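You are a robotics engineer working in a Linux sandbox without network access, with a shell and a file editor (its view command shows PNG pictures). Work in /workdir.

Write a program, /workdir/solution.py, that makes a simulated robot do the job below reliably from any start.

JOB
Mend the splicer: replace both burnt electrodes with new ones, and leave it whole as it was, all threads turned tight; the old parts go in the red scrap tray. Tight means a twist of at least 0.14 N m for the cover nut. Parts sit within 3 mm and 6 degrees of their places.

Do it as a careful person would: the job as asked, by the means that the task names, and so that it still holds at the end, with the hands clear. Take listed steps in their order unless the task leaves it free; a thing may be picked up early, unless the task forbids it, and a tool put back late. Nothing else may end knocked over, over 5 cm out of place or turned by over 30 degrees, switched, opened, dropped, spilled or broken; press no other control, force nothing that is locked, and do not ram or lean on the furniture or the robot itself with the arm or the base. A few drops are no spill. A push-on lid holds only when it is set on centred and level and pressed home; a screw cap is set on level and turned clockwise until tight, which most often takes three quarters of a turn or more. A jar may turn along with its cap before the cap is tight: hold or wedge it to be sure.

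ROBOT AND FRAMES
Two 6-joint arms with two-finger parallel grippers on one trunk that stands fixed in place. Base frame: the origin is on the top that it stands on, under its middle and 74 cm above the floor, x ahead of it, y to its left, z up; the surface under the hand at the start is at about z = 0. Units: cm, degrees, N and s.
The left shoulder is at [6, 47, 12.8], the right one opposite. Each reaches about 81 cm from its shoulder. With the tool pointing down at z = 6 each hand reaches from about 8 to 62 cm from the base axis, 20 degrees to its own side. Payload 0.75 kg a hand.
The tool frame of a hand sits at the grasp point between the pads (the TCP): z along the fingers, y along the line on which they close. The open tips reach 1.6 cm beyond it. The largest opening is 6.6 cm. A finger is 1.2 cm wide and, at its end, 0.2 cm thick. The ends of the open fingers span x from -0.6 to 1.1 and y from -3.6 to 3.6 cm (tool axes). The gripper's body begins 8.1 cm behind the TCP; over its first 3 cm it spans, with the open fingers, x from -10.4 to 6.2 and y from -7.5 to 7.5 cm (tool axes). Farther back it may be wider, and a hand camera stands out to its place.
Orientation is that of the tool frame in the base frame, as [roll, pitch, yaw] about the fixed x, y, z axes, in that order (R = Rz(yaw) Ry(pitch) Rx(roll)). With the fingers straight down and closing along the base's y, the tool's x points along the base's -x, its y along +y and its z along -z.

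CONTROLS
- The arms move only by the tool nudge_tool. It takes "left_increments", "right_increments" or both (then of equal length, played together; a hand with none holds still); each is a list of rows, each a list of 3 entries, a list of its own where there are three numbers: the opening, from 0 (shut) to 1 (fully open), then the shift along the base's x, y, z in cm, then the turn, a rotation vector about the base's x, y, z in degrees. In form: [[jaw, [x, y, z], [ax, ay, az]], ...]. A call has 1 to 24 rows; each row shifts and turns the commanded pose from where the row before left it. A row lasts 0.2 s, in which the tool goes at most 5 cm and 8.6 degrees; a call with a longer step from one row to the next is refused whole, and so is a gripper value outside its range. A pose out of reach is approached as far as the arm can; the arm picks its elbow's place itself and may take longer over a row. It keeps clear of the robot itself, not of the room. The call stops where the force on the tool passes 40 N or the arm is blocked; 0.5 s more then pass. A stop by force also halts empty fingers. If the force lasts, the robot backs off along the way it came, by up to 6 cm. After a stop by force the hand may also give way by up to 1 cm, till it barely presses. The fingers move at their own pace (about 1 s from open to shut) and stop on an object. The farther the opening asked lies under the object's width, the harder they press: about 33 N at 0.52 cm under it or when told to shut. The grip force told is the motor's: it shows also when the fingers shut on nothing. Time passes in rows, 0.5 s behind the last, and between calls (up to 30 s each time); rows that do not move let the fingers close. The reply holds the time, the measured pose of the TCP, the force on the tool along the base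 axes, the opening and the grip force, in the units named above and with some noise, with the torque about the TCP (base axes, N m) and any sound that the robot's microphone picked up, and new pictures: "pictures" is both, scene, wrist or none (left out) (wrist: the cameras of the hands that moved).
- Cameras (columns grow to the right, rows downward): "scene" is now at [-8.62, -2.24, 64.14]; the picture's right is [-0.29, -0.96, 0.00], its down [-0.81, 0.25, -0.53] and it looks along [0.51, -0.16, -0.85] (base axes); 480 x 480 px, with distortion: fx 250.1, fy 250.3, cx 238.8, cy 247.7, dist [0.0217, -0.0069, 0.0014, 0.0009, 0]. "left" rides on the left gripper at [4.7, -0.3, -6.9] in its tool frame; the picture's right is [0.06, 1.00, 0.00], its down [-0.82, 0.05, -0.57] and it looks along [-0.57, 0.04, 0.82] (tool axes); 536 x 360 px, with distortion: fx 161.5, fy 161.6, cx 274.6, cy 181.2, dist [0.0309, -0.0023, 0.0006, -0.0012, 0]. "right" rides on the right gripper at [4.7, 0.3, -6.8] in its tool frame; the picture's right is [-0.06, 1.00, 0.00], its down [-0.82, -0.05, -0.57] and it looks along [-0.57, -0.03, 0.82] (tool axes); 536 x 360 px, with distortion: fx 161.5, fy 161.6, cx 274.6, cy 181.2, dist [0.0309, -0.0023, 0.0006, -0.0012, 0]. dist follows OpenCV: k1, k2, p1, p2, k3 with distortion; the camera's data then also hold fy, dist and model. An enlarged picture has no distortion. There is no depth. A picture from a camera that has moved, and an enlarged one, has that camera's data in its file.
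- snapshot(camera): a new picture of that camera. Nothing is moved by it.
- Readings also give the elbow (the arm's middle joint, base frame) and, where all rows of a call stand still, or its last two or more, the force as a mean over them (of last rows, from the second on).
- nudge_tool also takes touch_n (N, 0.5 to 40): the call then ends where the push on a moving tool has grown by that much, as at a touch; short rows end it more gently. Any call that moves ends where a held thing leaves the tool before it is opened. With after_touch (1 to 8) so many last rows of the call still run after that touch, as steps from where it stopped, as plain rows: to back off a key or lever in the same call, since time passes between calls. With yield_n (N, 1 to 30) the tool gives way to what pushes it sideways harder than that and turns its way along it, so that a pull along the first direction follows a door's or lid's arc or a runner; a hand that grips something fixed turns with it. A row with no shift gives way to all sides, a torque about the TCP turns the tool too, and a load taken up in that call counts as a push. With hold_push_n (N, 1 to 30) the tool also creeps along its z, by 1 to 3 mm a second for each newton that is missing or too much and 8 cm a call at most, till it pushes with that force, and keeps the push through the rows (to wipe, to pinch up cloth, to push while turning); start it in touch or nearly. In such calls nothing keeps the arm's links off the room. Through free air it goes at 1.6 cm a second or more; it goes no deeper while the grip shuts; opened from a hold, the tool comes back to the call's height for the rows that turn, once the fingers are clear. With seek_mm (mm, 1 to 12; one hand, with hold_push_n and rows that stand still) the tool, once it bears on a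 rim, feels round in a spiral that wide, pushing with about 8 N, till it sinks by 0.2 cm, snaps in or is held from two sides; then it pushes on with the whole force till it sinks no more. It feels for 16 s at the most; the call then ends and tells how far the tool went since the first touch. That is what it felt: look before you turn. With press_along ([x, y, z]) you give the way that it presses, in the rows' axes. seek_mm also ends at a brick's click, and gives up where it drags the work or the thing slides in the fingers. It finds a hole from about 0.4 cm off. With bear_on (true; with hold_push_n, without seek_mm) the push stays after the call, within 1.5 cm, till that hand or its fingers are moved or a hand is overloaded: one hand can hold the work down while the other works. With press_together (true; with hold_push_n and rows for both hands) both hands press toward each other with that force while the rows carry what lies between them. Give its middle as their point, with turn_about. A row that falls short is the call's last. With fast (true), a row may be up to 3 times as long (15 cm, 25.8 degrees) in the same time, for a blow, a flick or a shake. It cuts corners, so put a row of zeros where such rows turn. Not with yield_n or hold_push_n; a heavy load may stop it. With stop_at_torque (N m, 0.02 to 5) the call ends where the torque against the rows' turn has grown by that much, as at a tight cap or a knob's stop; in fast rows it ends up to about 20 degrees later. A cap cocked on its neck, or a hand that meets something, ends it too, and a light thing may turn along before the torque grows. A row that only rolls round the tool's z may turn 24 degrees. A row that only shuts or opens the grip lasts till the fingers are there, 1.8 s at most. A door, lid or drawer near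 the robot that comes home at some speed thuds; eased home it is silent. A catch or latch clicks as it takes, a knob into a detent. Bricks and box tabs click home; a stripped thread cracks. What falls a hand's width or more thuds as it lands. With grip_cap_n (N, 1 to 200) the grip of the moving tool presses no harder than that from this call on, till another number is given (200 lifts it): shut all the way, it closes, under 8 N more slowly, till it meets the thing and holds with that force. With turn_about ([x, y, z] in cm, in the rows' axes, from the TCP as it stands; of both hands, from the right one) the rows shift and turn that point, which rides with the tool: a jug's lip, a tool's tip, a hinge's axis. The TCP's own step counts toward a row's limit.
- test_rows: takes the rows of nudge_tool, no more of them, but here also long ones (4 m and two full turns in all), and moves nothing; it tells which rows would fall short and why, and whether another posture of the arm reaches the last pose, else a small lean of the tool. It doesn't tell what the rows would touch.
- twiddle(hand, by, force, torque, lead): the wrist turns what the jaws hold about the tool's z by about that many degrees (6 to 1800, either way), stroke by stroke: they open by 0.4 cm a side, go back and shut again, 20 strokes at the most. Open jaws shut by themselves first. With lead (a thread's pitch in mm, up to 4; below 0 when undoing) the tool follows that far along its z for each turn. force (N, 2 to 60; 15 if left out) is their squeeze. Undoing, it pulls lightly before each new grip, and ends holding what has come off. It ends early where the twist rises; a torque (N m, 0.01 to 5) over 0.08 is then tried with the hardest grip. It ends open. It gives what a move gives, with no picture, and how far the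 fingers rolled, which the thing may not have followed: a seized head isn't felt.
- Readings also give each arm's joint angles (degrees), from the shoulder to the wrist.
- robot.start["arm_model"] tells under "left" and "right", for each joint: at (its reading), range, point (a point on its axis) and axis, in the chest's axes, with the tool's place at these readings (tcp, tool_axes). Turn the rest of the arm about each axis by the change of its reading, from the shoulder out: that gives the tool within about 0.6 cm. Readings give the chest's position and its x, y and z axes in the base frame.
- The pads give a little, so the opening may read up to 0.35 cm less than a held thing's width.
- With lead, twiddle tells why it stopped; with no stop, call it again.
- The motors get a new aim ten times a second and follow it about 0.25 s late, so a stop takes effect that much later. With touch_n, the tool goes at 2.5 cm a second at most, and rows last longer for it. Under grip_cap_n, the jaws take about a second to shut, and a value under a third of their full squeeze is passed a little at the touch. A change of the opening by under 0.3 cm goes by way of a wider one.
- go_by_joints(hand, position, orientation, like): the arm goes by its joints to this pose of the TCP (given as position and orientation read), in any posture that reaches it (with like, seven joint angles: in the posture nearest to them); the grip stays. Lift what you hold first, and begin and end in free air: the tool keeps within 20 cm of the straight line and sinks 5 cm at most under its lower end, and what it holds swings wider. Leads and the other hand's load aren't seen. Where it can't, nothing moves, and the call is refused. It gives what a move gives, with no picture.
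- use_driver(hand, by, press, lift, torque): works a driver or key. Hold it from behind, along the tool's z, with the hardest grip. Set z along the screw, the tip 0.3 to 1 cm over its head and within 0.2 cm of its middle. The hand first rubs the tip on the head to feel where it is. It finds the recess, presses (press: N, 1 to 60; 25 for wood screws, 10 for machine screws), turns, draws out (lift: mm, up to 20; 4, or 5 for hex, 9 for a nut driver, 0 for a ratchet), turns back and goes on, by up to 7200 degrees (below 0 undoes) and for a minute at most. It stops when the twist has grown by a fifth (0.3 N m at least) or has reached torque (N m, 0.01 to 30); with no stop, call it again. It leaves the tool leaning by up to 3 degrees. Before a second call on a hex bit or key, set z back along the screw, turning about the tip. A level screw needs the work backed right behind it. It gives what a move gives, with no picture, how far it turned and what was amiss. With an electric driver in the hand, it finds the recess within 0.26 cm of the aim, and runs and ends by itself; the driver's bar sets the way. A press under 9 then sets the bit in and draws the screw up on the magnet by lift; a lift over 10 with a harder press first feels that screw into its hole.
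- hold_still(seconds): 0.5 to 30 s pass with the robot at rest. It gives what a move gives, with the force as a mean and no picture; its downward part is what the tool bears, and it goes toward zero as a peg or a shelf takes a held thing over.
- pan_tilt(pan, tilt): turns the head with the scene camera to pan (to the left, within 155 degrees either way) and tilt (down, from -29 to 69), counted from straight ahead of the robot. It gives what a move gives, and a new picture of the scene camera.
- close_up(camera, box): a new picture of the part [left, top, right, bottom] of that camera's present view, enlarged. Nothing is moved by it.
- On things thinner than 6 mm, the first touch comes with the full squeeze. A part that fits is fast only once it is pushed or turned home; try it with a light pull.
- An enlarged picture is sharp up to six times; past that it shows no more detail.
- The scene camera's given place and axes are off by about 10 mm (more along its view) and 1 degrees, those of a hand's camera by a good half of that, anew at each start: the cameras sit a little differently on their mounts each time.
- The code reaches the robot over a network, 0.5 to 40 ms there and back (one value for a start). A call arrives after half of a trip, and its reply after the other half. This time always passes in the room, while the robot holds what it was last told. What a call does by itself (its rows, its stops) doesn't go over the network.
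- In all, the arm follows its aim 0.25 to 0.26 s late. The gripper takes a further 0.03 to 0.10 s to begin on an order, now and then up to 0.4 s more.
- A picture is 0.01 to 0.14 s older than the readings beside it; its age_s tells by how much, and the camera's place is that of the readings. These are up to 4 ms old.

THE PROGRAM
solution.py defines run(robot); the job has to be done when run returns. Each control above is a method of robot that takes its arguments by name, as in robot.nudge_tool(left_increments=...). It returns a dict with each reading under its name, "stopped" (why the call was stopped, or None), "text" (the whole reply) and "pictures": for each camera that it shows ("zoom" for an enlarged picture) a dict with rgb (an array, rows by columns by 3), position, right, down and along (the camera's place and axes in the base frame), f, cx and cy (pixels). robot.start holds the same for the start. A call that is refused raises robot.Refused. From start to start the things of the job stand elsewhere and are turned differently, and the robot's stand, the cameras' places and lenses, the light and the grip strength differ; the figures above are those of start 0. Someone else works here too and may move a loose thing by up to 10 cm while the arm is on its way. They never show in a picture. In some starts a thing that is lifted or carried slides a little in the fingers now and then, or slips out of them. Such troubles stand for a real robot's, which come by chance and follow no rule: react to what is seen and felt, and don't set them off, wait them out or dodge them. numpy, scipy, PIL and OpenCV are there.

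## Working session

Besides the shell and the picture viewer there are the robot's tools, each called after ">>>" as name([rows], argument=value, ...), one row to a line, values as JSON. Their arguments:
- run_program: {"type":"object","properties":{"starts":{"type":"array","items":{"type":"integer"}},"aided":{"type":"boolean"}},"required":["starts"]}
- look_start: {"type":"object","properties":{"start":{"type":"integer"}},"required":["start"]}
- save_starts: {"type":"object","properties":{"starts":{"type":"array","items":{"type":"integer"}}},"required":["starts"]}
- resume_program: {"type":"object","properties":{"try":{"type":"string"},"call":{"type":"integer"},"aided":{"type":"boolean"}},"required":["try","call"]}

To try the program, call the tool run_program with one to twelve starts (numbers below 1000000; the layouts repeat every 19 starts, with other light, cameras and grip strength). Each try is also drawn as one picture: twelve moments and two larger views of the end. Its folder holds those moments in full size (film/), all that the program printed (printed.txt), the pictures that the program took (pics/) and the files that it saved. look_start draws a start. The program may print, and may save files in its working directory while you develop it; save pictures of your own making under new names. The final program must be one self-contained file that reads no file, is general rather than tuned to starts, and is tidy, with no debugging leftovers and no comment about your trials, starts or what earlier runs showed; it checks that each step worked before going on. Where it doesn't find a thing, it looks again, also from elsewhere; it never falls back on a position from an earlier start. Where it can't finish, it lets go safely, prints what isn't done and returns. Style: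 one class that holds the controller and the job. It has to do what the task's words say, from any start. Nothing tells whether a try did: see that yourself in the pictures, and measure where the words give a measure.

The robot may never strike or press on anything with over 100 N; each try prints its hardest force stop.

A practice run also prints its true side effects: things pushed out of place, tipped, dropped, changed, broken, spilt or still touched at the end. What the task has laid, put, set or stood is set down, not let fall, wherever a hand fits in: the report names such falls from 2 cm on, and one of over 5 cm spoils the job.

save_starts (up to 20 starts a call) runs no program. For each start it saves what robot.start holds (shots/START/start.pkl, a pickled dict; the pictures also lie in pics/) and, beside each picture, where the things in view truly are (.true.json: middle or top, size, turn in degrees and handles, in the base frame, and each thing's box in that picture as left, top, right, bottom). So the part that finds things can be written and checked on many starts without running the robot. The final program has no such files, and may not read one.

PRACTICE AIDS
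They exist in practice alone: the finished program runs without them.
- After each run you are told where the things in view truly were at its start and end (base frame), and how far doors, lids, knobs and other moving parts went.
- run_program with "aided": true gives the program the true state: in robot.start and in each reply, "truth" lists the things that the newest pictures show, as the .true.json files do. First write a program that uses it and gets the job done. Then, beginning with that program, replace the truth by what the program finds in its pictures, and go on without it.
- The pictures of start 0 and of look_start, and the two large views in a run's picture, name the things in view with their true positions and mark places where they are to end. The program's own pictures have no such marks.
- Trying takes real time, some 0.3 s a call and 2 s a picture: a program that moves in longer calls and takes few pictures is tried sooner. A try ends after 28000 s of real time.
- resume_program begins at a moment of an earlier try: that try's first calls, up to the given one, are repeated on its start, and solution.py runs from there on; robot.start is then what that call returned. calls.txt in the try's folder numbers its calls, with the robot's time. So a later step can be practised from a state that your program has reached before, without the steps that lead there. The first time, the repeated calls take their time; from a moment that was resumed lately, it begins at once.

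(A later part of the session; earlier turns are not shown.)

```bash
cd /workdir && wc -l src/*.py && sed -n 1,330p src/d_job.py
```

```text
   472 src/a_vision.py
   239 src/b_things.py
   135 src/c_arm.py
  1031 src/d_job.py
   161 src/z_dev.py
  2038 total
# ---------------------------------------------------------------- the controller and the job

HOVER, NEAR = 5.0, 1.6
LOST, ROUGH, FINE = (2.0, 1.5, 4.0, 5.0), (1.0, 0.4, 0.8, 4.0), (0.2, 0.2, 0.7, 1.5)
FALLEN = (0.5, 0.5, 8.0, 8.0)
CONFIRMED = 0.5
TRIES = 14
CRAMPED = 200  # the cost of a pose that uses up the safety margins, as a last resort
EMPTY, KNURL = 0.5, 1.85  # the least openings at which the fingers hold anything, and a nut by its head
TIGHT = 0.14
WIGGLE = ((0, 0), (1, 0), (-1, 0), (0, 1), (0, -1), (2, 0), (-2, 0), (0, 2), (0, -2))
SIDES = (None, 0, 120, 240)
NO_LOAD = np.zeros((0, 3))
DECK_GRID = np.dstack(np.broadcast_arrays(*np.ogrid[-10:10:0.1, -10:10:0.1], 0.8))
Setback = RuntimeError  # raised where a step did not work out


class SplicerRepair:
    def __init__(self, robot):
        self.robot, self.troubles = robot, (Setback, robot.Refused)
        self.snapped = True
        self.arms = [make_arm('left', 1, robot.start), make_arm('right', -1, robot.start)]
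        self.absorb(robot.start)
        for arm in self.arms:
            self.synchronise(arm)
        self.splicer, self.tray, self.holder, self.leaflet = make_splicer(), make_tray(), make_holder(), make_leaflet()
        self.hood, self.bridge = make_hood(), make_bridge()
        sides = (('first', 1), ('second', -1))
        self.nuts = [make_nut(f'{which} cover nut', side) for which, side in sides]
        self.covers = [make_cover(f'{which} electrode cover', side) for which, side in sides]
        self.burnt = [make_electrode(f'{which} burnt electrode', side, BROWN, SOOT) for which, side in sides]
        self.new = [make_electrode(f'{which} new electrode', side, WHITE, WHITE) for which, side in sides]
        fitted = [self.hood, self.bridge, *self.nuts, *self.covers, *self.burnt]
        for item in fitted:
            item.on, item.T = self.splicer, item.seat
        self.things = [self.leaflet, self.splicer, self.tray, self.holder, *self.new, *fitted]
        self.stand = make_stand(self.arms)
        self.head = self.table = self.outset = None
        self.misses, self.finds, self.spoilt, self.barred = [], [], [], set()

    # ------------------------------------------------------------ moving an arm

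    def listen(self, reply):
        """Notes whether the hood was last heard to snap in or to pop off."""
        heard = str(reply.get('heard'))
        if 'snap' in heard or 'pop' in heard:
            self.snapped = heard.rfind('snap') > heard.rfind('pop')
        return reply

    def absorb(self, reply):
        for arm in self.arms:
            R = Rot.from_euler('xyz', reply[arm.name + '_orientation'], degrees=True).as_matrix()
            read = pose(reply[arm.name + '_position'], R)
            arm.q, arm.T = inverse(arm, read), leaned(arm, read)
            arm.width, arm.twist = reply[arm.name + '_gripper_width'], reply[arm.name + '_torque'][2]
            arm.force = np.array(reply[arm.name + '_ft_force'])
        return self.listen(reply)

    def synchronise(self, arm):
        """Gives the arm an absolute aim at the place where it rests, so that the aim is known from here on."""
        aim = arm.q + dead_band(arm, arm.q)[0]
        T = forward(arm, aim)[0]
        try:
            self.absorb(self.robot.go_by_joints(
                hand=arm.name, position=T[:3, 3].tolist(),
                orientation=Rot.from_matrix(T[:3, :3]).as_euler('xyz', degrees=True).tolist(),
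                like=np.insert(np.degrees(arm.q) * arm.signs, 2, 0).tolist()))
            arm.aim = aim
        except self.robot.Refused:
            arm.aim = arm.q

    def send(self, arm, aims, **options):
        """Sends the arm through these aims (joint angles). False if a twist stopped it, as was asked for."""
        rows, due = as_rows(arm, aims), forward(arm, arm.aim)[0][:3, 3]
        for chunk in (rows[first:first + 24] for first in range(0, len(rows), 24)):
            reply = self.absorb(self.robot.nudge_tool(**{arm.name + '_increments': chunk}, **options))
            due = due + np.sum([shift for _, shift, _ in chunk], 0)
            if reply['stopped'] or np.linalg.norm(arm.T[:3, 3] - due) > 4:
                self.synchronise(arm)
                if 'stop_at_torque' in options and 'torque' in str(reply['stopped']):
                    return False
                raise Setback(f'the {arm.name} arm was stopped: {reply["stopped"] or "it fell short"}')
        arm.aim = aims[-1]
        return True

    def follow(self, arm, path, gain=0.45):
        """Moves through these joint angles, with each joint's aim a dead band ahead of it. The true aim drifts from
        the one that is reckoned, so this share of what is missing at the end is put down to that."""
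        path = np.vstack([arm.q, path])
        sides = np.sign(np.diff(path, axis=0)) * (np.ptp(path, axis=0) > np.radians(0.04))
        bands = [dead_band(arm, q) for q in path]
        self.send(arm, [q + middle + side * half
                        for q, (middle, half), side in zip(path, bands, np.vstack([0.8 * sides[0], sides]))])
        if np.linalg.norm(forward(arm, path[-1])[0][:3, 3] - arm.T[:3, 3]) > 1.2:
            self.synchronise(arm)
            raise Setback(f'the {arm.name} hand did not get to where it was sent')
        arm.aim = arm.aim - gain * (path[-1] - arm.q)

    def line(self, arm, goal, step=1.5, gain=0.45):
        d = gap(arm.T, goal)
        n = int(max(np.linalg.norm(d[:3]) / step, np.degrees(np.linalg.norm(d[3:])) / 6)) + 1
        path = solve(arm, blend(arm.T, goal, np.arange(1, n + 1) / n))
        if not (np.abs(path - LIMITS.mean(0)) < np.ptp(LIMITS, axis=0) / 2 + np.radians(2)).all():
            raise Setback(f'a place is out of the {arm.name} arm\'s reach')
        self.follow(arm, path, gain)

    def relax(self, arm):
        """Sets each joint's aim to the middle of its dead band, where it neither pushes nor creeps."""
        self.send(arm, [arm.q + dead_band(arm, arm.q)[0]])

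    def roll(self, arm, angle, rate=22.0, **options):
        """Turns the hand alone to this angle of its last joint, by rate degrees a row."""
        goal = np.r_[arm.aim[:5], np.radians(angle)]
        n = int(np.degrees(abs(goal[5] - arm.aim[5])) / rate) + 1
        return self.send(arm, np.linspace(arm.aim, goal, n + 1)[1:], **options)

    def settle(self, arm, goal, point=TIPS, within=0.07, height=0.13):
        """Brings a point that rides with the tool to where it lies when the tool is at the goal."""
        for attempt in range(12):
            error = apply(goal, point) - apply(arm.T, point)
            turned = np.degrees(np.linalg.norm(gap(arm.T, goal)[3:]))
            if max(np.hypot(*error[:2]) / within, abs(error[2]) / height, turned / 0.8) < 1 + max(attempt - 4, 0) / 4:
                return
            self.line(arm, goal)
        raise Setback(f'the {arm.name} hand does not come to its place')

    def lower(self, arm, goal, step=0.4):
        """Goes to the goal in short stages; how far short of it the tool meets something. A tool that lags behind
        but feels nothing is given a push, since its joints may merely stick."""
        start, way, forces = arm.T, goal[:3, 3] - arm.T[:3, 3], []
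        n = int(np.linalg.norm(way) / step) + 1
        way /= np.linalg.norm(way)
        for stage in blend(start, goal, np.arange(1, n + 1) / n):
            self.line(arm, stage, 0.25, 0.25)
            forces.append(-arm.force @ way)
            reached, felt = arm.T[:3, 3], forces[-1] - forces[0]
            lags = (stage[:3, 3] - reached) @ way > 0.25
            if felt > (5 if lags else 14):
                break
            if lags:
                self.line(arm, pose(0.3 * way) @ stage, 0.25, 0)
                if (arm.T[:3, 3] - reached) @ way < 0.12:
                    break
                reached = arm.T[:3, 3]
        self.relax(arm)
        return (goal[:3, 3] - reached) @ way

    def open(self, arm, width):
        if abs(arm.jaw * FULL_OPENING - width) > 0.01:
            arm.jaw = width / FULL_OPENING
            self.send(arm, [arm.aim])

    def shut(self, arm, item, grasp):
        self.relax(arm)
        arm.jaw = 0.0
        self.send(arm, [arm.aim], grip_cap_n=item.squeeze)
        if abs(arm.width + 0.09 - grasp.width) > grasp.slack:
            raise Setback(f'the fingers did not get hold of the {item.name}')

    # ------------------------------------------------------------ planning

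    def load_of(self, arm):
        return next((item for item in self.things if item.on is arm), None)

    def known(self):
        return [item for item in self.things if item.T is not None and (item.on is None or item.on.T is not None)]

    def seated(self, item):
        """Whether a part sits on its guides in the splicer, and does not merely lie on the deck."""
        return item.on is self.splicer and apart(item.T, item.seat) < 0.45 and upright(item.T) \
            and item.T[2, 3] < item.seat[2, 3] + item.entry + 0.3

    def fallen(self, item):
        return not self.seated(item) if item.on is self.splicer else not upright(where(item))

    def detail(self, *spared):
        """The solids of the splicer and of what is on it."""
        return [s for item in self.known() if self.splicer in (item, item.on) and item not in spared
                for s in placed(item.model, where(item))]

    def obstacles(self, *spared):
        """The solids to keep clear of. Sparing the splicer spares what sits in it."""
        return self.stand + [s for item in self.known() if item not in spared and item.on not in self.arms
                             and not (item.on is self.splicer and item.on in spared)
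                             for s in placed(item.bulk, where(item))]

    def cost(self, arm, T, width, load, solids):
        """How awkward and how cramped these tool poses are, and the way down to them; infinite where they fail."""
        cost = strain(arm, T)
        able = np.isfinite(cost)
        if able.any():
            room = np.minimum(*(clearance(arm, solve(arm, backed(T[able], height)), width, load, solids)
                                for height in (0, HOVER)))
            cost[able] += np.select([room > 0, room > -0.6], [(3 - room).clip(0) ** 2, CRAMPED * (1 - room)], np.inf)
        return cost

    def paths(self, arm, end):
        """Joint paths to these joint angles that keep clear of all things: the low and roomy ones first."""
        item, solids, found = self.load_of(arm), self.obstacles(), []
        load = apply(item.T, wireframe(item.bulk, 2.0)) if item else NO_LOAD
        for height, most in product((0, 14, 18, 22, 26, 30, 34), (60, 44, 32)):
            path = joint_path([arm.q, *raised(arm, arm.q, height, most), *raised(arm, end, height, most)[::-1], end])
            room = clearance(arm, path, arm.width, load, solids)
            if room.min() > min(room[0], room[-1], 0.3) - 0.3:
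                found.append((((4 - room).clip(0) ** 2).sum() + 0.05 * len(path) + 0.05 * height, path))
                found.sort(key=lambda entry: entry[0])
            if room.min() > min(room[0], room[-1], 4) - 0.1:
                yield found.pop(0)[1]
        yield from (path for _, path in found)

    def route(self, arm, goal, onward=0.0):
        """A joint path to the goal on which the arm also keeps clear of the robot itself, and from whose end it can
        go onward along its fingers; None if there is none."""
        end, beyond = solve(arm, goal), solve(arm, backed(goal, -onward))
        for path in self.paths(arm, end) if reachable(end) else ():
            aims = np.vstack([path[np.linspace(0, len(path) - 1, 16).astype(int)[1:]], beyond])
            verdict = self.robot.test_rows(**{arm.name + '_increments': as_rows(arm, aims, (50, 120, 120))})['text']
            if 'fall short' not in verdict:
                return path
            if 'no clear posture' in verdict:
                break
        return None

    def go(self, arm, goal):
        path = self.route(arm, goal)
        if path is None:
            raise Setback(f'there is no free way for the {arm.name} arm')
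        self.follow(arm, path[1:])

    def make_way(self, arm=None):
        """Takes all other arms to their homes."""
        for other in self.arms:
            if other is not arm and not at_home(other):
                self.go(other, other.home)

    def travel(self, arm, goal):
        self.make_way(arm)
        self.go(arm, goal)

    def can_approach(self, arm, goal):
        self.make_way(arm)
        return self.route(arm, backed(goal, HOVER), HOVER + 0.3) is not None

    def places(self, item, carrier):
        """Where a part may be put, in the frame of what carries it: its seat, the tray's floor or the free mat."""
        if carrier is self.splicer:
            return item.seat[None]
        if carrier is self.tray:
            x, y, yaw = np.transpose(list(product(np.linspace(-3, 3, 5), (-1.3, 0, 1.3), range(0, 360, 30))))
            places = at(x, y, carrier.floor, yaw)
            corners = places[:, :2, :3] @ item.corners.T + places[:, :2, 3:]
            return places[(np.abs(corners).max(2) < (4.4, 3.0)).all(1)]
        spots = self.table.places[::3, ::3][self.table.room[::3, ::3] > item.radius + 2.5]
        spots = spots[distance(spots + [0, 0, 0.2], self.obstacles()) > item.radius + 2]
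        x, y, _ = np.repeat(spots, 4, 0).T
        return at(x, y, 0, np.tile([0, 90, 180, 270], len(spots)))

    def put_costs(self, arm, item, grasp, carrier, places):
        """What it costs to put a part at each of these places; more near one at which that has failed."""
        T = where(carrier) @ places @ grasp.held
        cost = self.cost(arm, T, grasp.opening, apply(inv(grasp.held), wireframe(item.bulk, 2.0)),
                         self.obstacles(item, carrier))
        if carrier is self.tray:
            cost[self.cost(arm, T, grasp.opening, NO_LOAD, placed(carrier.walls, carrier.T)) >= CRAMPED] = np.inf
        if carrier is None:
            reach, _ = polar(arm, T[:, :3, 3])
            room = distance(places[:, :3, 3] * [1, 1, 0] + [0, 0, 0.2], self.obstacles(item)) - item.radius
            cost += ((26 - reach).clip(0) / 3) ** 2 + (5 - room).clip(0) ** 2
            cost += np.linalg.norm(T[:, :2, 3] - self.splicer.T[:2, 3], axis=1) / 15
        near = 2 if carrier else 8
        return cost + 10 * sum(np.linalg.norm(T[:, :3, 3] - spot, axis=1) < near for spot in self.spoilt)

    def pick_costs(self, arm, item, grasps):
        """What it costs to take a part up by each of these grasps; more along a line on which that has failed."""
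        T, solids = where(item) @ np.array([grasp.T for grasp in grasps]), self.obstacles(item, item.on)
        openings, cost = np.transpose([(grasp.opening, grasp.cost) for grasp in grasps])
        for opening in set(openings):
            cost[openings == opening] += self.cost(arm, T[openings == opening], opening, NO_LOAD, solids)
        return cost + 5 * sum(np.abs(T[:, :3, 1] @ line) > 0.9 for line in self.misses)

    def picks(self, item, carrier):
        """The arms and grasps by which a part can be taken up for this goal, or is held, each with its cost. It takes
        a usual grasp to get it out of the splicer or into it."""
        if item.on in self.arms:
            return [(0.0, item.on, grasp(inv(item.T), item.on.width, min(item.on.width + 1.3, FULL_OPENING)))]
        if self.seated(item) or carrier is self.splicer:
            grasps = [] if self.fallen(item) else item.grasps
        else:
            grasps = makeshifts(item, self.detail(item) if item.on is self.splicer else [])
        picks = [(cost, arm, option) for arm in self.arms if grasps
                 for cost, option in zip(self.pick_costs(arm, item, grasps), grasps)
                 if cost < np.inf and (arm.name, sketch(where(item) @ option.T)) not in self.barred]
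        picks.sort(key=lambda pick: -pick[0])
        return list({(arm.name, sketch(option.held)): (cost, arm, option) for cost, arm, option in picks}.values())

    def carries(self, item, carrier, places, sequels=None):
        """The ways to take a part to one of the places. Each has its stops, where an arm must be able to get, and these
        begin with that of the place's sequel."""
        picks, sequels = self.picks(item, carrier), sequels or [NS(cost=0.0, stops=[])] * len(places)
        if carrier is self.splicer:
            options = [(cost, arm, grasp, np.eye(4)) for cost, arm, grasp in picks if fits_in(item, grasp.held)]
        else:
            options = [(cost + extra, arm, grasp, stance) for cost, arm, grasp in picks
                       for extra, stance in stances(item, grasp.held)]
        for cost, arm, grasp, stance in sorted(options, key=lambda option: option[0])[:40]:
            first = [] if item.on is arm else [(arm, where(item) @ grasp.T)]
            ends = places @ stance
            for put, place, goal, sequel in zip(self.put_costs(arm, item, grasp, carrier, ends), ends,
                                                where(carrier) @ ends @ grasp.held, sequels):
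                if put < np.inf:
                    yield NS(cost=cost + put + sequel.cost, arm=arm, grasp=grasp, carrier=carrier, place=place,
                             stops=[*sequel.stops, (arm, goal), *first])

    def relays(self, item, carrier):
        """The ways to take a part to a spot on the mat, from which a hand can take it on to its goal."""
        spots, places, sequels = self.places(item, None), self.places(item, carrier), {}
        for arm, grasp in product(self.arms, item.grasps):
            last = self.put_costs(arm, item, grasp, carrier, places)
            if last.min() < np.inf and self.can_approach(arm, where(carrier) @ places[last.argmin()] @ grasp.held):
                for k, cost in enumerate(self.put_costs(arm, item, grasp, None, spots) + last.min() + grasp.cost + 2):
                    if cost < (sequels[k].cost if k in sequels else np.inf):
                        sequels[k] = NS(cost=cost, stops=[(arm, spots[k] @ grasp.T)])
        return list(self.carries(item, None, spots[list(sequels)], list(sequels.values())))

    def ways(self, item, carrier):
        """The ways to take a part to its goal, or to a spot from which it can get there; the best first."""
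        direct = sorted(self.carries(item, carrier, self.places(item, carrier)), key=lambda way: way.cost)
        yield from (way for way in direct if way.cost < 10)
        others = [way for way in direct if way.cost >= 10] + (self.relays(item, carrier) if carrier else [])
        yield from sorted(others, key=lambda way: way.cost)
```

```bash
cd /workdir && sed -n 330,700p src/d_job.py
```

```text
        yield from sorted(others, key=lambda way: way.cost)

    def plan(self, item, carrier):
        """The best way on which the arms can get to all its stops. Each round brings other grasps in place of those
        that are barred."""
        self.barred = set()
        for way in (way for _ in range(3) for way in self.ways(item, carrier)):
            stops = {(arm.name, sketch(goal)): (arm, goal) for arm, goal in way.stops}
            if len(self.barred) < 300 and self.barred.isdisjoint(stops):
                failed = next((key for key, stop in stops.items() if not self.can_approach(*stop)), None)
                if failed is None:
                    return way
                self.barred.add(failed)
        raise Setback(f'there is no way to take the {item.name} to its place')

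    # ------------------------------------------------------------ looking

    def look(self, arm, point=None, zoom=2.0):
        """An enlarged picture round a point, from a hand's camera or (arm None) from the head's."""
        lens = arm.lens if arm else self.head
        if arm:
            lens.T = arm.T @ arm.eye
        half = lens.size / 2 / zoom
        middle = np.clip(pixels(lens, apply(arm.T, (0.3, 0, 6)) if point is None else point), half, lens.size - half)
        reply = self.listen(self.robot.close_up(camera=arm.name if arm else 'scene',
                                                box=np.r_[middle - half, middle + half].astype(int).tolist()))
        view = make_view(reply['pictures']['zoom'])
        view.T = lens.T
        if arm:
            view.fingers = placed(fingers(arm.width), arm.T)
        return view

    def setting(self, view, item, T, riders=()):
        """The solids near a thing at this pose, but for those of its riders, and the colour behind them."""
        others = [s for other in self.known() if other not in (item, self.tray, self.leaflet, *riders)
                  and apart(where(other), T) < other.radius + item.radius + 4
                  for s in placed(other.model, where(other))]
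        return others + view.fingers, RED if self.carrier_at(item, T[:3, 3]) is self.tray else MAT

    def match(self, view, item, prior, spread, loose=None):
        """Fits a thing along with all that sits on it, but for the part that may be loose. Which way up a loose nut
        stands shows by its hole, as long as the fingers are not close by."""
        riders = [other for other in self.things if other.on is item and other is not loose]
        model = looks(item, prior) + [s for other in riders for s in placed(other.model, other.T)]
        result = fit(view, model, prior, spread, item.cue.patch, *self.setting(view, item, prior, riders))
        if item in self.nuts and view.fingers and spread is not FINE and item.on not in self.arms \
                and abs(up := result.T[2, 2]) > 0.9 and apart(result.T, self.splicer.T @ item.seat) > 1:
            result.quality *= (unevenness(view, result.T @ pose(item.cue.patch * (up > 0))) < 0.05) == (up > 0)
        return result

    def track(self, view, item, spread, loose=None):
        """Updates a thing's pose from a picture; False if the picture does not confirm it."""
        result = self.match(view, item, where(item), spread, loose)
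        if result.doubt > 8:
            result = max(result, self.match(view, item, result.T, spread, loose), key=lambda found: found.quality)
        if result.quality > CONFIRMED:
            item.T = inv(where(item.on)) @ result.T
        return result.quality > CONFIRMED

    def carrier_at(self, item, place):
        """What a part at this place rests on; None for the table."""
        if item.seat is not None and place[2] > DECK_HEIGHT - 2:
            return self.splicer
        for carrier in (self.holder, self.tray):
            if carrier.T is not None and item.radius < 3 and \
                    distance(np.array([*place[:2], carrier.T[2, 3] + 0.3]), placed(carrier.bulk, carrier.T)) < 0:
                return carrier
        return None

    def over_table(self, places):
        """Those of the places that lie within the table's outline."""
        cells = np.round(places[:, :2] - self.table.places[0, 0, :2]).astype(int).clip(0, len(self.table.top) - 1)
        return places[self.table.top[cells[:, 0], cells[:, 1]]]

    def on_table(self, view, item, cue, centre, half):
        """The places on the table over which a picture may show a thing's patch, the likeliest first."""
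        places = self.over_table(blobs(view, cue, np.r_[centre[:2], cue.patch[2] - item.corners[:, 2].min()], half))
        screens = [(other.bulk, inv(view.T) @ other.T) for other in (self.leaflet, self.splicer)
                   if other is not item and other.T is not None]
        depth = apply(inv(view.T), places)[:, 2]
        return places[cast(screens, rays(view, pixels(view, places)))[0] > depth + 2] * [1, 1, 0]

    def candidates(self, view, item, cue, centre, half, leads):
        """The places round the centre at which a thing may stand, the likeliest first."""
        places = self.on_table(view, item, cue, centre, half)
        if item.T is not None:
            last = apply(where(item), cue.patch)
            last[2] = apply(where(item), item.corners)[:, 2].min() if item.on is self.splicer else 0.0
            ranks = np.r_[np.arange(len(places)), 1.5] + np.r_[np.linalg.norm(places - last, axis=1).clip(0, 14), 0]
            places = np.vstack([places, last])[np.argsort(ranks)]
        places = np.vstack([*leads, places[:14]])
        if item in self.new and self.holder.T is not None:
            grid = list(product(np.linspace(-3.6, 3.6, 7), np.linspace(-3, 3, 6), [0]))
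            places = np.vstack([places, apply(self.holder.T, grid)])
        return places[np.linalg.norm(places[:, :2] - centre[:2], axis=1) < half]

    def taken(self, item, place):
        """Whether another part is known to be at this place; in the splicer only one of the same kind counts."""
        return any(other is not item and other.seat is not None and item.seat is not None
                   and (other.on is not self.splicer or other.cue.size == item.cue.size)
                   and np.linalg.norm(place - where(other)[:3, 3]) < 1.3 for other in self.known())

    def credible(self, view, item, result, centre):
        """Whether a fit in a search round the centre shows the thing itself, and not something else that is known."""
        if result.quality < (0.76 if item in self.new + self.burnt else 0.6) or self.taken(item, result.T[:3, 3]):
            return False
        carrier = self.carrier_at(item, result.T[:3, 3])
        if item.seat is None or carrier is self.splicer:
            return item is not self.hood or result.quality > 0.82  # the bare deck has the hood's outline
        if carrier is self.holder:
            return item in self.new or self.carrier_at(item, centre) is carrier
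        return novelty(view, looks(item, result.T), result.T, *self.setting(view, item, result.T)) > 0.35

    def guesses(self, item, cue, place):
        """The poses in which a thing may lie at a place. It stands upright at the start, and in its seat."""
        carrier = self.carrier_at(item, place)
        floor = carrier.T[2, 3] + carrier.floor if carrier in (self.holder, self.tray) else place[2]
        in_seat = carrier is self.splicer and np.allclose(place, foot(item, carrier.T @ item.seat))
        for rest in item.rests[:1 if item.T is None or in_seat else None]:
            stance, span = standing(item, rest), item.turns if rest[2, 2] > 0.99 else 360
            patch = cue.patch if rest[2, 2] > 0.99 else apply(stance, item.corners).mean(0)
            last = carrier.T @ item.seat if in_seat else np.eye(4) if item.T is None else where(item)
            for yaw in sorted(np.arange(-span / 2, span / 2, 30), key=abs) or [0]:
                yield at(*place[:2], floor, yaw + heading(last)) @ at(*-patch[:2]) @ stance

    def find(self, arm, item, centre, half, leads=(), spread=(0.4, 0.3, 0.8, 12.0)):
        """Searches round the centre for a thing, with a hand's camera or the head's, and first at the leads; False if
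        it is not seen."""
        wide, view, found = self.look(arm, centre, 1.0), None, []
        cue = self.hood.cue if self.hood.on is item else item.cue
        if self.carrier_at(item, centre) is self.splicer and leads:
            before = self.splicer.T
            self.track(wide, self.splicer, ROUGH, item)
            leads = apply(self.splicer.T @ inv(before), leads)
        for place in self.candidates(wide, item, cue, centre, half, leads):
            if self.taken(item, place):
                continue
            if view is None or np.abs(pixels(view, place) / view.size - 0.5).max() > 0.18:
                width = wide.f * item.radius / np.linalg.norm(place - wide.T[:3, 3])
                view = self.look(arm, place, np.clip(wide.size[1] / (3.5 * width), 1.0, 2.5 if arm else 6.0))
            doubts = (0.6, 0.6, 14.0, 12.0) if place[2] > 5 else (spread[0] + cue.size / 12, *spread[1:])
            results = [self.match(view, item, prior, doubts) for prior in self.guesses(item, cue, place)]
            found += [result for result in results if self.credible(view, item, result, centre)]
            if any(result.quality > 0.85 and result.support > 12 for result in found):
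                break
        if found:
            T = max(found, key=evidence).T
            if arm is None and item.seat is None:
                T = grounded(item, T, wide.T[:3, 3])
            item.on = self.carrier_at(item, T[:3, 3])
            item.T = inv(where(item.on)) @ T
            self.lift_out(wide, item)
        return bool(found)

    def lift_out(self, view, item):
        """Slides a part that lies askew on the deck toward the camera, till it no longer sticks in other things."""
        if item.on is self.splicer and not self.seated(item):
            T = where(item)
            shifts = np.outer(np.linspace(0, 0.15, 16), view.T[:3, 3] - T[:3, 3])
            room = distance(apply(T, wireframe(item.model, 0.3)) + shifts[:, None], self.detail(item)).min(1)
            item.T = inv(self.splicer.T) @ pose(shifts[np.argmax(room > -0.15)]) @ T

    def vantage(self, arm, point, side=None):
        """A pose in free air from which a hand's camera sees the point, at best from this side; None if there is
        none."""
        back, yaw = (grid.ravel() for grid in np.meshgrid([4, 9, 14, 20, 27], np.arange(0, 360, 20)))
        T = tips(point[0] - back * np.cos(np.radians(yaw)), point[1] - back * np.sin(np.radians(yaw)),
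                 point[2] + 3 + back / 4, yaw)
        cost = self.cost(arm, T, FULL_OPENING, NO_LOAD, self.obstacles()) + back / 2
        cost += 50 * ~in_sight(point, (backed(T, HOVER) @ arm.eye)[:, :3, 3], self.obstacles())
        cost += 0 if side is None else 4 * np.cos(np.radians(yaw - side))
        return backed(T[cost.argmin()], HOVER) if cost.min() < CRAMPED else None

    def peer(self, point, side=None):
        """Takes the nearest hand that can get there to a vantage over the point; that arm, or None."""
        for arm in sorted(self.arms, key=lambda arm: polar(arm, point)[0]):
            goal = self.vantage(arm, point, side)
            self.make_way(arm)
            if goal is not None and self.route(arm, goal) is not None:
                self.open(arm, FULL_OPENING)
                self.go(arm, goal)
                return arm
        return None

    def search(self, item):
        """Looks for a thing with the head's camera, and then with the hands' from one place after another."""
        self.make_way()
        if self.find(None, item, self.table.middle, 75) and item.on is not self.splicer and not self.fallen(item):
            return
        last = self.table.middle if item.T is None else where(item)[:3, 3]
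        points = self.table.places[10::20, 10::20][self.table.top[10::20, 10::20]]
        points = sorted(points, key=lambda point: np.linalg.norm(point - last))[:10]
        close = [] if item.T is None else [(last + [0, 0, 1], side) for side in SIDES]
        for point, side in close + [(point + [0, 0, 12], None) for point in points]:
            arm = self.peer(point, side)
            if arm and self.find(arm, item, point, 18):
                return
        raise Setback(f'the {item.name} is nowhere to be seen')

    def survey(self, things):
        """Charts the table with the head's camera, and notes where it shows these things. A part that has not moved
        keeps the finer pose that it had."""
        self.make_way()
        if self.head is None:
            self.calibrate_head()
        view = self.look(None, np.zeros(3), 1.0)
        mat, places = chart(view, mat_mask(view), np.array([10.0, 0.0, 0.0]), 70, 1.0)
        top = hull_of(mat > 0.5)
        self.table = NS(places=places, top=top, middle=places[top].mean(0),
                        room=cv2.distanceTransform(np.uint8(mat > 0.3), cv2.DIST_L2, 5))
        rough = silhouette_fit(view, self.leaflet.model, paper_mask(view, places[top]), places[::8, ::8][top[::8, ::8]])
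        board = fit(view, self.leaflet.model[:1], rough, (1.2, 0.05, 0.1, 3.0), self.leaflet.cue.patch, [], MAT)
        self.leaflet.T = board.T if board.quality > CONFIRMED else rough
        for item in things:
            before = NS(on=item.on, T=item.T)
            self.find(None, item, *((self.table.middle, 75) if item.T is None else (where(item)[:3, 3], 14)))
            if item.seat is not None and not shifted(where(before), where(item)):
                item.on, item.T = before.on, before.T

    def observe(self, arm, item, spread):
        """Updates the pose of a thing before the hand, and of what it sits on. If the splicer or the tray is not where
        it was, the hand's camera searches round that place. Returns the picture."""
        view = self.look(arm)
        root = self.splicer if self.seated(item) else item
        for other in (self.tray, self.holder, self.splicer):
            if spread is ROUGH and other is not root and other.T is not None and apart(other.T, where(item)) < 10:
                self.track(view, other, ROUGH, item)
        loose = None if spread is ROUGH or item is self.hood else item
        if not self.track(view, root, FALLEN if self.fallen(root) else spread, loose) \
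                and not (spread is ROUGH and root.seat is None and self.find(arm, root, root.T[:3, 3], 13)):
            raise Setback(f'the {root.name} is not where it was')
        self.lift_out(view, root)
        if root is self.splicer:
            self.level(arm, view)
        if root is not item and not self.track(view, item, (0.25, 0.2, 1.5, 3.0)):
            raise Setback(f'the {item.name} is not seen in the splicer')
        return view

    def level(self, arm, view):
        """Corrects the hand's lean by the splicer's tilt as this view showed it, since the splicer stands level."""
        change = np.cross(self.splicer.T[:3, 2], [0, 0, 1])
        correction = pose(arm.T[:3, 3], turn(change)) @ pose(-arm.T[:3, 3])
        arm.lean = arm.lean + about(2, -polar(arm, arm.T[:3, 3])[1]) @ change
        arm.T, view.T, self.splicer.T = correction @ arm.T, correction @ view.T, correction @ self.splicer.T
        view.fingers = placed(fingers(arm.width), arm.T)

    def calibrate_head(self):
        """Turns the head's camera to the table, and finds where it truly sits by the arms' feet in its picture."""
        self.head = make_view(self.listen(self.robot.pan_tilt(pan=0, tilt=69))['pictures']['scene'])
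        view, feet = self.look(None, np.zeros(3), 1.0), [s for arm in self.arms for s in make_foot(arm)]
        result = fit(view, feet, np.eye(4), (1.0, 1.5, 1.0, 1.0), view.T[:3, 3], [], MAT)
        if result.quality > CONFIRMED:
            self.head.T = inv(result.T) @ self.head.T

    def calibrate_eye(self, arm):
        """Finds where a hand's camera truly sits, by the fingers in its picture."""
        for width in (4.4, 3.0, 5.4):
            self.open(arm, width)
            view = self.look(arm, apply(arm.T, TIPS), 2.6)
            view.T = arm.eye
            rough = max((fit(view, fingers(width), pose(depth * view.T[:3, 2]), (0.45, 0.45, 0.4, 0.4), TIPS, [], GREY)
                         for depth in (-1.5, 0, 1.5)), key=merit)
            result = fit(view, fingers(width), pose(apply(rough.T, TIPS) - TIPS), (0.2, 0.2, 0.4, 0.4), TIPS, [], GREY)
            if result.quality > 0.75:
                arm.eye = inv(result.T) @ arm.eye
                return
        raise Setback(f'the {arm.name} camera does not show its fingers')

    def calibrate_lean(self, arm):
        """Finds how a hand truly leans, by a look at the splicer, if it can get near that."""
        top = apply(self.splicer.T, self.hood.cue.patch)
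        goal = self.vantage(arm, top - [0, 0, 1.5])
        if goal is None:
            return
        self.open(arm, FULL_OPENING)
        self.travel(arm, goal)
        if not self.find(arm, self.splicer, top, 14, spread=LOST):
            raise Setback(f'the {arm.name} camera does not show the splicer')
        for spread in ((0.5, 0.5, 3.0, 2.0), (0.3, 0.3, 1.5, 1.0)):
            view = self.look(arm, apply(self.splicer.T, (0, 0, 2)), 1.5)
            self.track(view, self.splicer, spread)
            self.level(arm, view)

    # ------------------------------------------------------------ looking for a lost part

    def glance(self, item):
        """What the head's camera shows of the table, and of the deck on a grid that rides with the splicer. With that
        go the camera's place in the splicer's frame, the part's place, and how far each cell lies from the part."""
        self.make_way()
        view = self.look(None, self.splicer.T[:3, 3], 4.5)
        view.T = inv(self.match(view, self.splicer, self.splicer.T, ROUGH).T) @ view.T
        uv = pixels(view, DECK_GRID)
        own = [(item.model, inv(view.T) @ item.T)] if item.on is self.splicer else []
        clear = np.isinf(cast(own, rays(view, uv).reshape(-1, 3))[0]).reshape(uv.shape[:2])
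        return NS(table=self.look(None, np.zeros(3), 1.0), eye=view.T[:3, 3], place=foot(item, where(item)),
                  deck=sample(features(cv2.GaussianBlur(view.rgb, (0, 0), 1.0)), uv),
                  margin=cv2.distanceTransform(np.uint8(clear), cv2.DIST_L2, 3).clip(0, 100) / 10)

    def landings(self, item, eye, points):
        """The places at which a part stands, if the eye sees it in line with one of these points."""
        solids = [s for other in self.known() if other not in (item, self.tray)
                  for s in placed(other.model, where(other))]
        places = [landing(eye, point, item.cue.patch[2] / 2, solids) for point in points]
        return list(self.over_table(np.reshape(places, (-1, 3))))

    def leads(self, item):
        """Where a part may have come to lie, by what has changed since its move began: on the deck (in the splicer's
        frame, and its seat last), and elsewhere. Near the place that it left, a change must be more than a shadow."""
        now = self.glance(item)
        then = self.outset = self.outset or now
        change = (differences(then.deck, now.deck) / np.interp(then.margin, [2, 3], [1.2, 0.3])).clip(0, 1) ** 2
        cells = DECK_GRID[peaks(cv2.GaussianBlur(change * (then.margin > 0.3), (0, 0), 5), 15, 0.25)][:4]
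        near = self.landings(item, apply(self.splicer.T, now.eye), apply(self.splicer.T, cells))
        far = self.landings(item, self.head.T[:3, 3], changes(then.table, now.table))
        inside = [apply(inv(self.splicer.T), place) for place in near if self.carrier_at(item, place) is self.splicer]
        outside = [place for place in far + near
                   if place[2] < 6 and np.linalg.norm(place - then.place) > item.radius + 1]
        return inside + [foot(item, item.seat)], spaced(outside, 3)[:5]

    def hidden(self, item):
        """A few free places on the table that the head's camera cannot see, those nearest to the part first."""
        places, solids = self.table.places[self.table.top] + [0, 0, 0.8], self.obstacles(item)
        places = places[(distance(places, solids) > 0.5) & ~in_sight(self.head.T[:3, 3], places, solids)] * [1, 1, 0]
        return spaced(places[np.argsort(np.linalg.norm(places - where(item)[:3, 3], axis=1))], 8)[:6]

    def retrieve(self, item, dropped):
        """Looks for a part with the hands' cameras: where something has changed, where it was, and where the head's
        camera cannot see; False if it is not seen. Each search begins from another side, and a spot at which the
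        part was twice found in vain comes last."""
        inside, outside = self.leads(item)
        last, deck = [] if dropped else [foot(item, where(item))], apply(self.splicer.T, inside)
        groups = ((last if item.on is self.splicer else [], 13), (outside, item.radius + 3),
                  ([*last, *deck[:-1][:1], self.outset.place, deck[0]], 13), (self.hidden(item), 7))
        spots = spaced([np.r_[place, half] for places, half in groups for place in places], 2)
        spots.sort(key=lambda spot: sum(np.linalg.norm(spot[:3] - place) < 3 for place in self.finds) > 1)
        for spot, side in product(spots, np.roll(SIDES, -len(self.finds))):
            place, half = spot[:3], spot[3]
            leads = list(apply(self.splicer.T, inside)) if self.carrier_at(item, place) is self.splicer else [place]
            arm = self.peer(place + [0, 0, item.cue.patch[2]], side)
            if arm and self.find(arm, item, place, half, leads, (0.8, 0.3, 0.8, 12.0)):
                self.finds.append(place)
                return True
        return False

    # ------------------------------------------------------------ picking and putting

    def pick(self, way, item):
        """Takes a part up; False if it has moved so far that another way may be better."""
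        arm, grasp, before = way.arm, way.grasp, where(item)
        self.misses.append((before @ grasp.T)[:3, 1])
        self.open(arm, grasp.opening)
        self.travel(arm, backed(before @ grasp.T, HOVER))
        self.observe(arm, item, ROUGH)
        if shifted(before, where(item)) or strain(arm, where(item) @ grasp.T) == np.inf:
            self.misses.pop()
            return False
        self.line(arm, backed(steadied(item, where(item)) @ grasp.T, NEAR))
        self.observe(arm, item, FINE)
        lying, seated = steadied(item, where(item)), self.seated(item)
        self.settle(arm, backed(lying @ grasp.T, NEAR - 0.3), within=0.12, height=0.3)
        short = self.lower(arm, lying @ grasp.T, 0.5)
        if short > 0.45:
            raise Setback(f'the fingers met something on their way to the {item.name}')
        if seated and item in self.nuts:
            self.unscrew(arm, item)
            item.T = pose(apply(inv(arm.T), where(item)[:3, 3]), inv(grasp.T)[:3, :3])
        else:
            self.settle(arm, backed(lying @ grasp.T, short if short > 0.2 else 0), within=0.1)
            self.shut(arm, item, grasp)
            item.T = inv(arm.T) @ lying @ grasp.T @ inv(grasp.held)
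        rise, item.on = item.entry + 0.3 if item.on is self.splicer else 0.0, arm
```

```bash
cd /workdir && sed -n 700,1031p src/d_job.py
```

```text
        rise, item.on = item.entry + 0.3 if item.on is self.splicer else 0.0, arm
        self.snapped &= item is not self.hood
        if rise:
            self.line(arm, at(z=rise) @ arm.T, 0.3)
        self.line(arm, backed(arm.T, HOVER - rise), 0.8)
        self.check_grip(arm, item)
        self.misses.clear()
        return True

    def check_grip(self, arm, item, least=EMPTY):
        if arm.width < least:
            raise Setback(f'the {item.name} slid out of the fingers')

    def check_hold(self, arm, view, item, exact=True):
        """Updates how a part lies in the fingers, where it may have slid or swung round; False if it has swung. Unless
        it has to be placed exactly, it is enough that the fingers feel it."""
        self.check_grip(arm, item)
        before = where(item)
        found = [self.match(view, item, before, (0.2, 0.25, 2.0 if item.turns else 0.7, 2.0))]
        if found[0].quality < 0.88:
            for swing, slide in product((0, -20, 20, -45, 45, -70, 70, -90, 90), (0, -0.5, 0.5)):
                change = moved(np.eye(4), TIPS - [0, 0, 0.3], np.array([0, 0, slide, 0, np.radians(swing), 0]))
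                found.append(self.match(view, item, arm.T @ change @ item.T, (0.3, 0.3, 8.0, 6.0) if swing else (
                    0.3, 0.3, 2.0 if item.turns else 0.7, 6.0)))
                found[-1].doubt += 55 if swing else 8
        best = max(found, key=evidence)
        if best.quality > CONFIRMED:
            item.T = inv(arm.T) @ best.T
        elif exact:
            raise Setback(f'the {item.name} is not seen in the fingers')
        return angle(before[2, :3], where(item)[2, :3]) < 6

    def put(self, way, item):
        """Sets a part down and lets go of it; False if it is not yet as it should be."""
        arm, carrier = way.arm, way.carrier

        def above(height):
            return at(z=height) @ where(carrier) @ way.place @ inv(item.T)

        if not (self.seat if carrier is self.splicer else self.set_down)(way, item, above):
            return False
        self.open(arm, min(max(way.grasp.opening, arm.width + 1.0), FULL_OPENING))
        self.line(arm, backed(arm.T, NEAR), 0.5)
        if carrier is self.splicer and item is not self.hood:
            self.observe(arm, item, FINE)
        self.line(arm, backed(arm.T, HOVER - NEAR))
        if carrier is not self.splicer:
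            if not upright(way.place):
                self.find(arm, item, where(item)[:3, 3], 5)
            self.observe(arm, item, ROUGH)
            return item.on is carrier
        off = gap(item.seat, item.T)
        return self.snapped if item is self.hood else np.hypot(*off[:2]) < 0.26 and abs(off[2]) < 0.22 and (
            not item.turns or np.degrees(np.linalg.norm(off[3:])) < 4.5)

    def set_down(self, way, item, above):
        """Lowers a part till it bears on the mat or the tray's floor; False if the way has to be planned anew."""
        arm, carrier = way.arm, way.carrier
        self.travel(arm, backed(above(0), HOVER))
        before = where(carrier)
        view = self.observe(arm, carrier, ROUGH) if carrier else self.look(arm)
        if not self.check_hold(arm, view, item, exact=False) or shifted(before, where(carrier)):
            return False
        if carrier:
            carrier.T = levelled(carrier.T)
            self.line(arm, above(3.0))
        self.line(arm, above(1.2))
        short = self.lower(arm, above(-1.2))
        self.check_grip(arm, item)
        if not 0.1 < short < 2.2:
            self.spoilt.append(above(0)[:3, 3])
            raise Setback(f'the {item.name} did not come to rest at the right height')
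        item.on, item.T = carrier, inv(where(carrier)) @ steadied(item, where(item))
        return True

    def seat(self, way, item, above):
        """Fits a part into its seat; False if the way has to be planned anew."""
        arm = way.arm
        self.travel(arm, above(4.5))
        before = self.splicer.T
        if item in self.nuts:
            self.roll(arm, self.sweep(arm, item)[0])
            way.place = at(*item.seat[:3, 3], heading(inv(self.splicer.T) @ where(item)))
        view = self.look(arm) if item is self.hood else self.observe(arm, self.splicer, ROUGH)
        if not self.check_hold(arm, view, item) or shifted(before, self.splicer.T):
            return False
        self.line(arm, above(item.entry + 0.6))
        view = self.look(arm)
        if not self.check_hold(arm, view, item):
            self.line(arm, backed(arm.T, 3.0))
            return False
        if item is not self.hood and not self.track(view, self.splicer, FINE):
            raise Setback('the splicer is not where it was')
        (self.screw_on if item in self.nuts else self.slide_in)(arm, item, above)
        item.on, item.T = self.splicer, item.seat
        return True

    def touch_down(self, arm, item, above, rest):
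        """Lowers a part onto its seat; how far above the height of its rest it meets something."""
        self.settle(arm, above(item.entry + 0.3), item.T[:3, 3], 0.06, 0.2)
        short = self.lower(arm, above(rest - 0.7), 0.32) - 0.7
        self.check_grip(arm, item)
        return short

    def slide_in(self, arm, item, above):
        """Lowers a part into its guides, and feels about if it comes to bear on their rim."""
        short = self.touch_down(arm, item, above, 0.0)
        for x, y in WIGGLE[1:]:
            if short < 0.17 or item is self.hood and short < 0.5:
                break
            self.line(arm, pose(self.splicer.T[:3, :3] @ [0.12 * x, 0.12 * y, 0]) @ above(short - 0.25), 0.1, 0)
            if gap(above(short), arm.T)[2] < -0.1:
                self.lower(arm, above(-0.7), 0.32)
            short = gap(above(0), arm.T)[2]
        if item is self.hood and short < 0.6:
            self.press_home(arm)
        elif -0.5 < short < 0.17:
            self.relax(arm)
        else:
            raise Setback(f'the {item.name} does not go into its seat')

    def press_home(self, arm):
        """Presses the hood down, and feels about until it snaps in. The push stays on while the fingers let go."""
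        rest = arm.T
        for x, y in WIGGLE:
            self.line(arm, pose(self.splicer.T[:3, :3] @ [0.2 * x, 0.2 * y, -0.9]) @ rest, 0.3, 0)
            if self.snapped:
                return

    def sight_deck(self, way):
        """Measures the splicer from where the hand will set the hood on it, since the hood will hide it then."""
        self.open(way.arm, FULL_OPENING)
        for spread, height in ((ROUGH, HOVER), (FINE, 0.0)):
            self.travel(way.arm, backed(self.splicer.T @ way.place @ way.grasp.T, height + NEAR))
            self.observe(way.arm, self.splicer, spread)

    # ------------------------------------------------------------ the nuts

    def sweep(self, arm, nut):
        """The angles between which the hand can roll freely where it is."""
        angles = np.arange(-150, 151, 15)
        q = np.c_[np.tile(arm.q[:5], (len(angles), 1)), np.radians(angles)]
        free = clearance(arm, q, nut.grasps[0].opening, NO_LOAD, self.obstacles(self.splicer)) > 0
        now = np.degrees(arm.q[5])
        return (max([-150, *(angles[~free & (angles < now)] + 15)]), min([150, *(angles[~free & (angles > now)] - 15)]))

    def regrip(self, arm, nut, roll):
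        """Lets go of a nut, rolls the hand to this angle and grips the nut again, right on its axis."""
        grasp = nut.grasps[0]
        self.relax(arm)
        self.open(arm, grasp.opening)
        self.roll(arm, roll)
        self.observe(arm, self.splicer, FINE)
        axis = apply(self.splicer.T, nut.T[:3, 3])
        self.settle(arm, at(*axis, heading(arm.T) + 180) @ grasp.T, (0, 0, TIPS[2]))
        self.shut(arm, nut, grasp)

    def comes_off(self, arm):
        """Pulls lightly at what the hand holds; how far that lifts it, or 0 if it is fast."""
        self.relax(arm)
        height, reach = arm.T[2, 3], polar(arm, arm.T[:3, 3])[0]
        self.follow(arm, [arm.q - [0, 0.45 / reach, 0, 0, 0, 0]], 0)
        return arm.T[2, 3] - height if arm.T[2, 3] > height + 0.15 else 0.0

    def unscrew(self, arm, nut):
        """Turns a nut until a light pull lifts it."""
        (low, high), (x, y, down) = self.sweep(arm, nut), nut.seat[:3, 3]
        nut.T = at(x, y, np.clip(nut.T[2, 3], down, down + THREAD_LENGTH))
        for _ in range(3600 // max(high - low, 60)):
            self.regrip(arm, nut, high)
            self.roll(arm, low)
            self.check_grip(arm, nut, KNURL)
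            nut.T = at(x, y, min(nut.T[2, 3] + THREAD_PITCH * (high - low) / 360, down + THREAD_LENGTH))
            if nut.T[2, 3] > down + 0.7 * THREAD_LENGTH and (lifted := self.comes_off(arm)):
                nut.T = at(z=lifted) @ nut.T
                return
        raise Setback(f'the {nut.name} does not come off')

    def screw_on(self, arm, nut, above):
        """Sets a nut on its stud and tightens it. Where on the camera's line of sight the nut is held shows only as
        it touches the stud."""
        for _ in range(3):
            short = self.touch_down(arm, nut, above, THREAD_LENGTH)
            if abs(short) < 0.2:
                return self.tighten(arm, nut)
            sight = apply(nut.T, nut.cue.patch) - arm.eye[:3, 3]
            nut.T = pose(sight * short / sight[2]) @ nut.T
            self.line(arm, at(z=0.6) @ arm.T, 0.3)
        raise Setback(f'the {nut.name} does not meet its stud')

    def tighten(self, arm, nut):
        """Turns a nut down until it is tight. The fingers let go of it only once its thread is felt to hold; if they
        slide round it before it is clearly tight, they take a new grip."""
        (low, high), (x, y, down) = self.sweep(arm, nut), nut.seat[:3, 3]
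        turned, idle, borne, stalled = 0.0, [], [], False
        self.follow(arm, [arm.q + np.radians([0, 0.15, 0, 0, 0, 0])], 0)
        while turned < 3000 and len(borne) < 4 and max(borne, default=0) < TIGHT + 0.025:
            if stalled or np.degrees(arm.q[5]) > high - 5:
                if nut.on is arm and self.comes_off(arm):
                    raise Setback(f'the {nut.name} does not catch its thread')
                nut.on, nut.T = self.splicer, at(x, y, down + max(THREAD_LENGTH - THREAD_PITCH * turned / 360, 0))
                self.regrip(arm, nut, low)
            start, friction = np.degrees(arm.q[5]), np.clip(np.median(idle or [0.05]), 0.02, 0.08)
            if not stalled and self.roll(arm, min(start + 150, high), 6.5, stop_at_torque=0.1) \
                    and arm.twist < friction + 0.06:
                idle.append(arm.twist)
            elif stalled := (twist := self.snug(arm) - friction) > 0.08:
                borne.append(twist)
            turned += np.degrees(arm.q[5]) - start
            self.check_grip(arm, nut, KNURL)
        self.relax(arm)
        nut.on, nut.T = self.splicer, at(x, y, down + max(THREAD_LENGTH - THREAD_PITCH * turned / 360, 0))
        if max(borne, default=0) < TIGHT or nut.T[2, 3] > down + 0.2 * THREAD_LENGTH:
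            raise Setback(f'the {nut.name} jams or does not get tight')
        print(f'The {nut.name} is tight at {max(borne):.2f} N m.')

    def snug(self, arm):
        """Turns on in small steps, until the twist is ample or the fingers must be sliding; the highest twist."""
        twists = [0.0, arm.twist]
        while len(twists) < 14 and np.mean(twists[-2:]) < TIGHT + 0.09 and arm.aim[5] < LIMITS[1, 5]:
            self.roll(arm, np.degrees(arm.aim[5]) + 2.5)
            twists = sorted([*twists, arm.twist])
        return np.mean(twists[-2:])

    # ------------------------------------------------------------ the job

    def draw_back(self):
        """Lets go of what a hand grips but does not carry, and draws the hands back from the work."""
        for arm in self.arms:
            if not at_home(arm):
                if self.load_of(arm) is None and arm.jaw == 0:
                    self.open(arm, min(arm.width + 1.2, FULL_OPENING))
                if reachable(solve(arm, backed(arm.T, HOVER))):
                    self.line(arm, backed(arm.T, HOVER), 0.8)

    def recover(self, item):
        """Finds everything on the table anew after a setback."""
        dropped = item.on in self.arms and item.on.width < EMPTY
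        if dropped:
            item.on, item.T = None, levelled(where(item), 0.0)
        self.draw_back()
        self.survey([other for other in self.known() if other.on in (None, self.holder)
                     and other not in (item, self.leaflet)])
        if item.on not in self.arms and (item.seat is None or not self.retrieve(item, dropped)):
            self.search(item)

    def move(self, item, carrier):
        """Takes a part into the splicer, into the tray or (carrier None) onto the mat. After a setback a part that
        is still held is first put on the mat, for a new grip."""
        trouble, effort, self.misses, self.finds, self.spoilt = None, 0, [], [], []
        while effort < TRIES:
            try:
                effort += 1
                if trouble:
                    effort += 3
                    self.recover(item)
                    effort -= 3
                self.outset = self.outset or self.glance(item)
                way = self.plan(item, None if trouble and item.on in self.arms else carrier)
                trouble = None
                if item is self.hood and way.carrier is self.splicer and item.on not in (way.arm, self.splicer):
                    self.sight_deck(way)
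                if (item.on is way.arm or self.pick(way, item)) and self.put(way, item):
                    self.outset = None
                    if way.carrier is carrier:
                        return
            except self.troubles as setback:
                trouble = setback
        raise trouble or Setback(f'the {item.name} does not stay in its place')

    def insist(self, step):
        """Takes a step that moves no part, and after a setback takes it anew."""
        for _ in range(3):
            with suppress(*self.troubles):
                return step()
            with suppress(*self.troubles):
                self.recover(self.splicer)
        step()

    def prepare(self):
        """Clears the head's view, and calibrates the cameras and the hands."""
        for arm in self.arms:
            home = solve(arm, arm.home)
            self.follow(arm, joint_path([arm.q, np.r_[arm.q[0], home[1:5], arm.q[5]], home])[1:])
            self.calibrate_eye(arm)
        self.survey([])
        self.search(self.splicer)
        for arm in sorted(self.arms, key=lambda arm: -polar(arm, self.splicer.T[:3, 3])[0]):
            self.calibrate_lean(arm)
        self.survey([self.holder])
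        for item in (self.tray, *self.new):
            self.search(item)

    def orient(self):
        """Finds out which way round the splicer stands, now that its inside shows."""
        view = self.look(self.peer(apply(self.splicer.T, (0, 0, 3))), self.splicer.T[:3, 3], 1.5)
        fits = [self.match(view, self.splicer, self.splicer.T @ at(yaw=yaw), ROUGH) for yaw in (0, 180)]
        best = max(fits, key=merit)
        if best.quality < 0.78:
            raise Setback('the inside of the splicer is not seen')
        self.splicer.T, self.hood.seat = best.T, at(yaw=0 if best is fits[0] else 180)

    def steps(self):
        stages = [('take off', [self.hood], None), ('take off', [self.bridge, *self.nuts, *self.covers], None),
                  ('scrap', self.burnt, self.tray), ('fit', self.new, self.splicer),
                  ('put back', [*self.covers, *self.nuts, self.bridge, self.hood], self.splicer)]
        steps = [(f'{verb} the {item.name}', partial(self.move, item, carrier))
                 for verb, items, carrier in stages for item in items]
        return [('find the things', partial(self.insist, self.prepare)), steps[0],
                ('look into the splicer', partial(self.insist, self.orient)), *steps[1:],
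                ('take the hands away', partial(self.insist, self.make_way))]

    def give_up(self):
        """Sets down what a hand still carries, and takes the hands home."""
        loads = [partial(self.move, item, None) for item in self.things if item.on in self.arms]
        for step in (self.draw_back, *loads, self.make_way):
            with suppress(*self.troubles):
                step()

    def run(self):
        steps = self.steps()
        try:
            while steps:
                steps[0][1]()
                steps.pop(0)
        except self.troubles as trouble:
            print(f'Stopped: {trouble}. Not done: {", ".join(name for name, _ in steps)}.')
            self.give_up()


def run(robot):
    SplicerRepair(robot).run()
```

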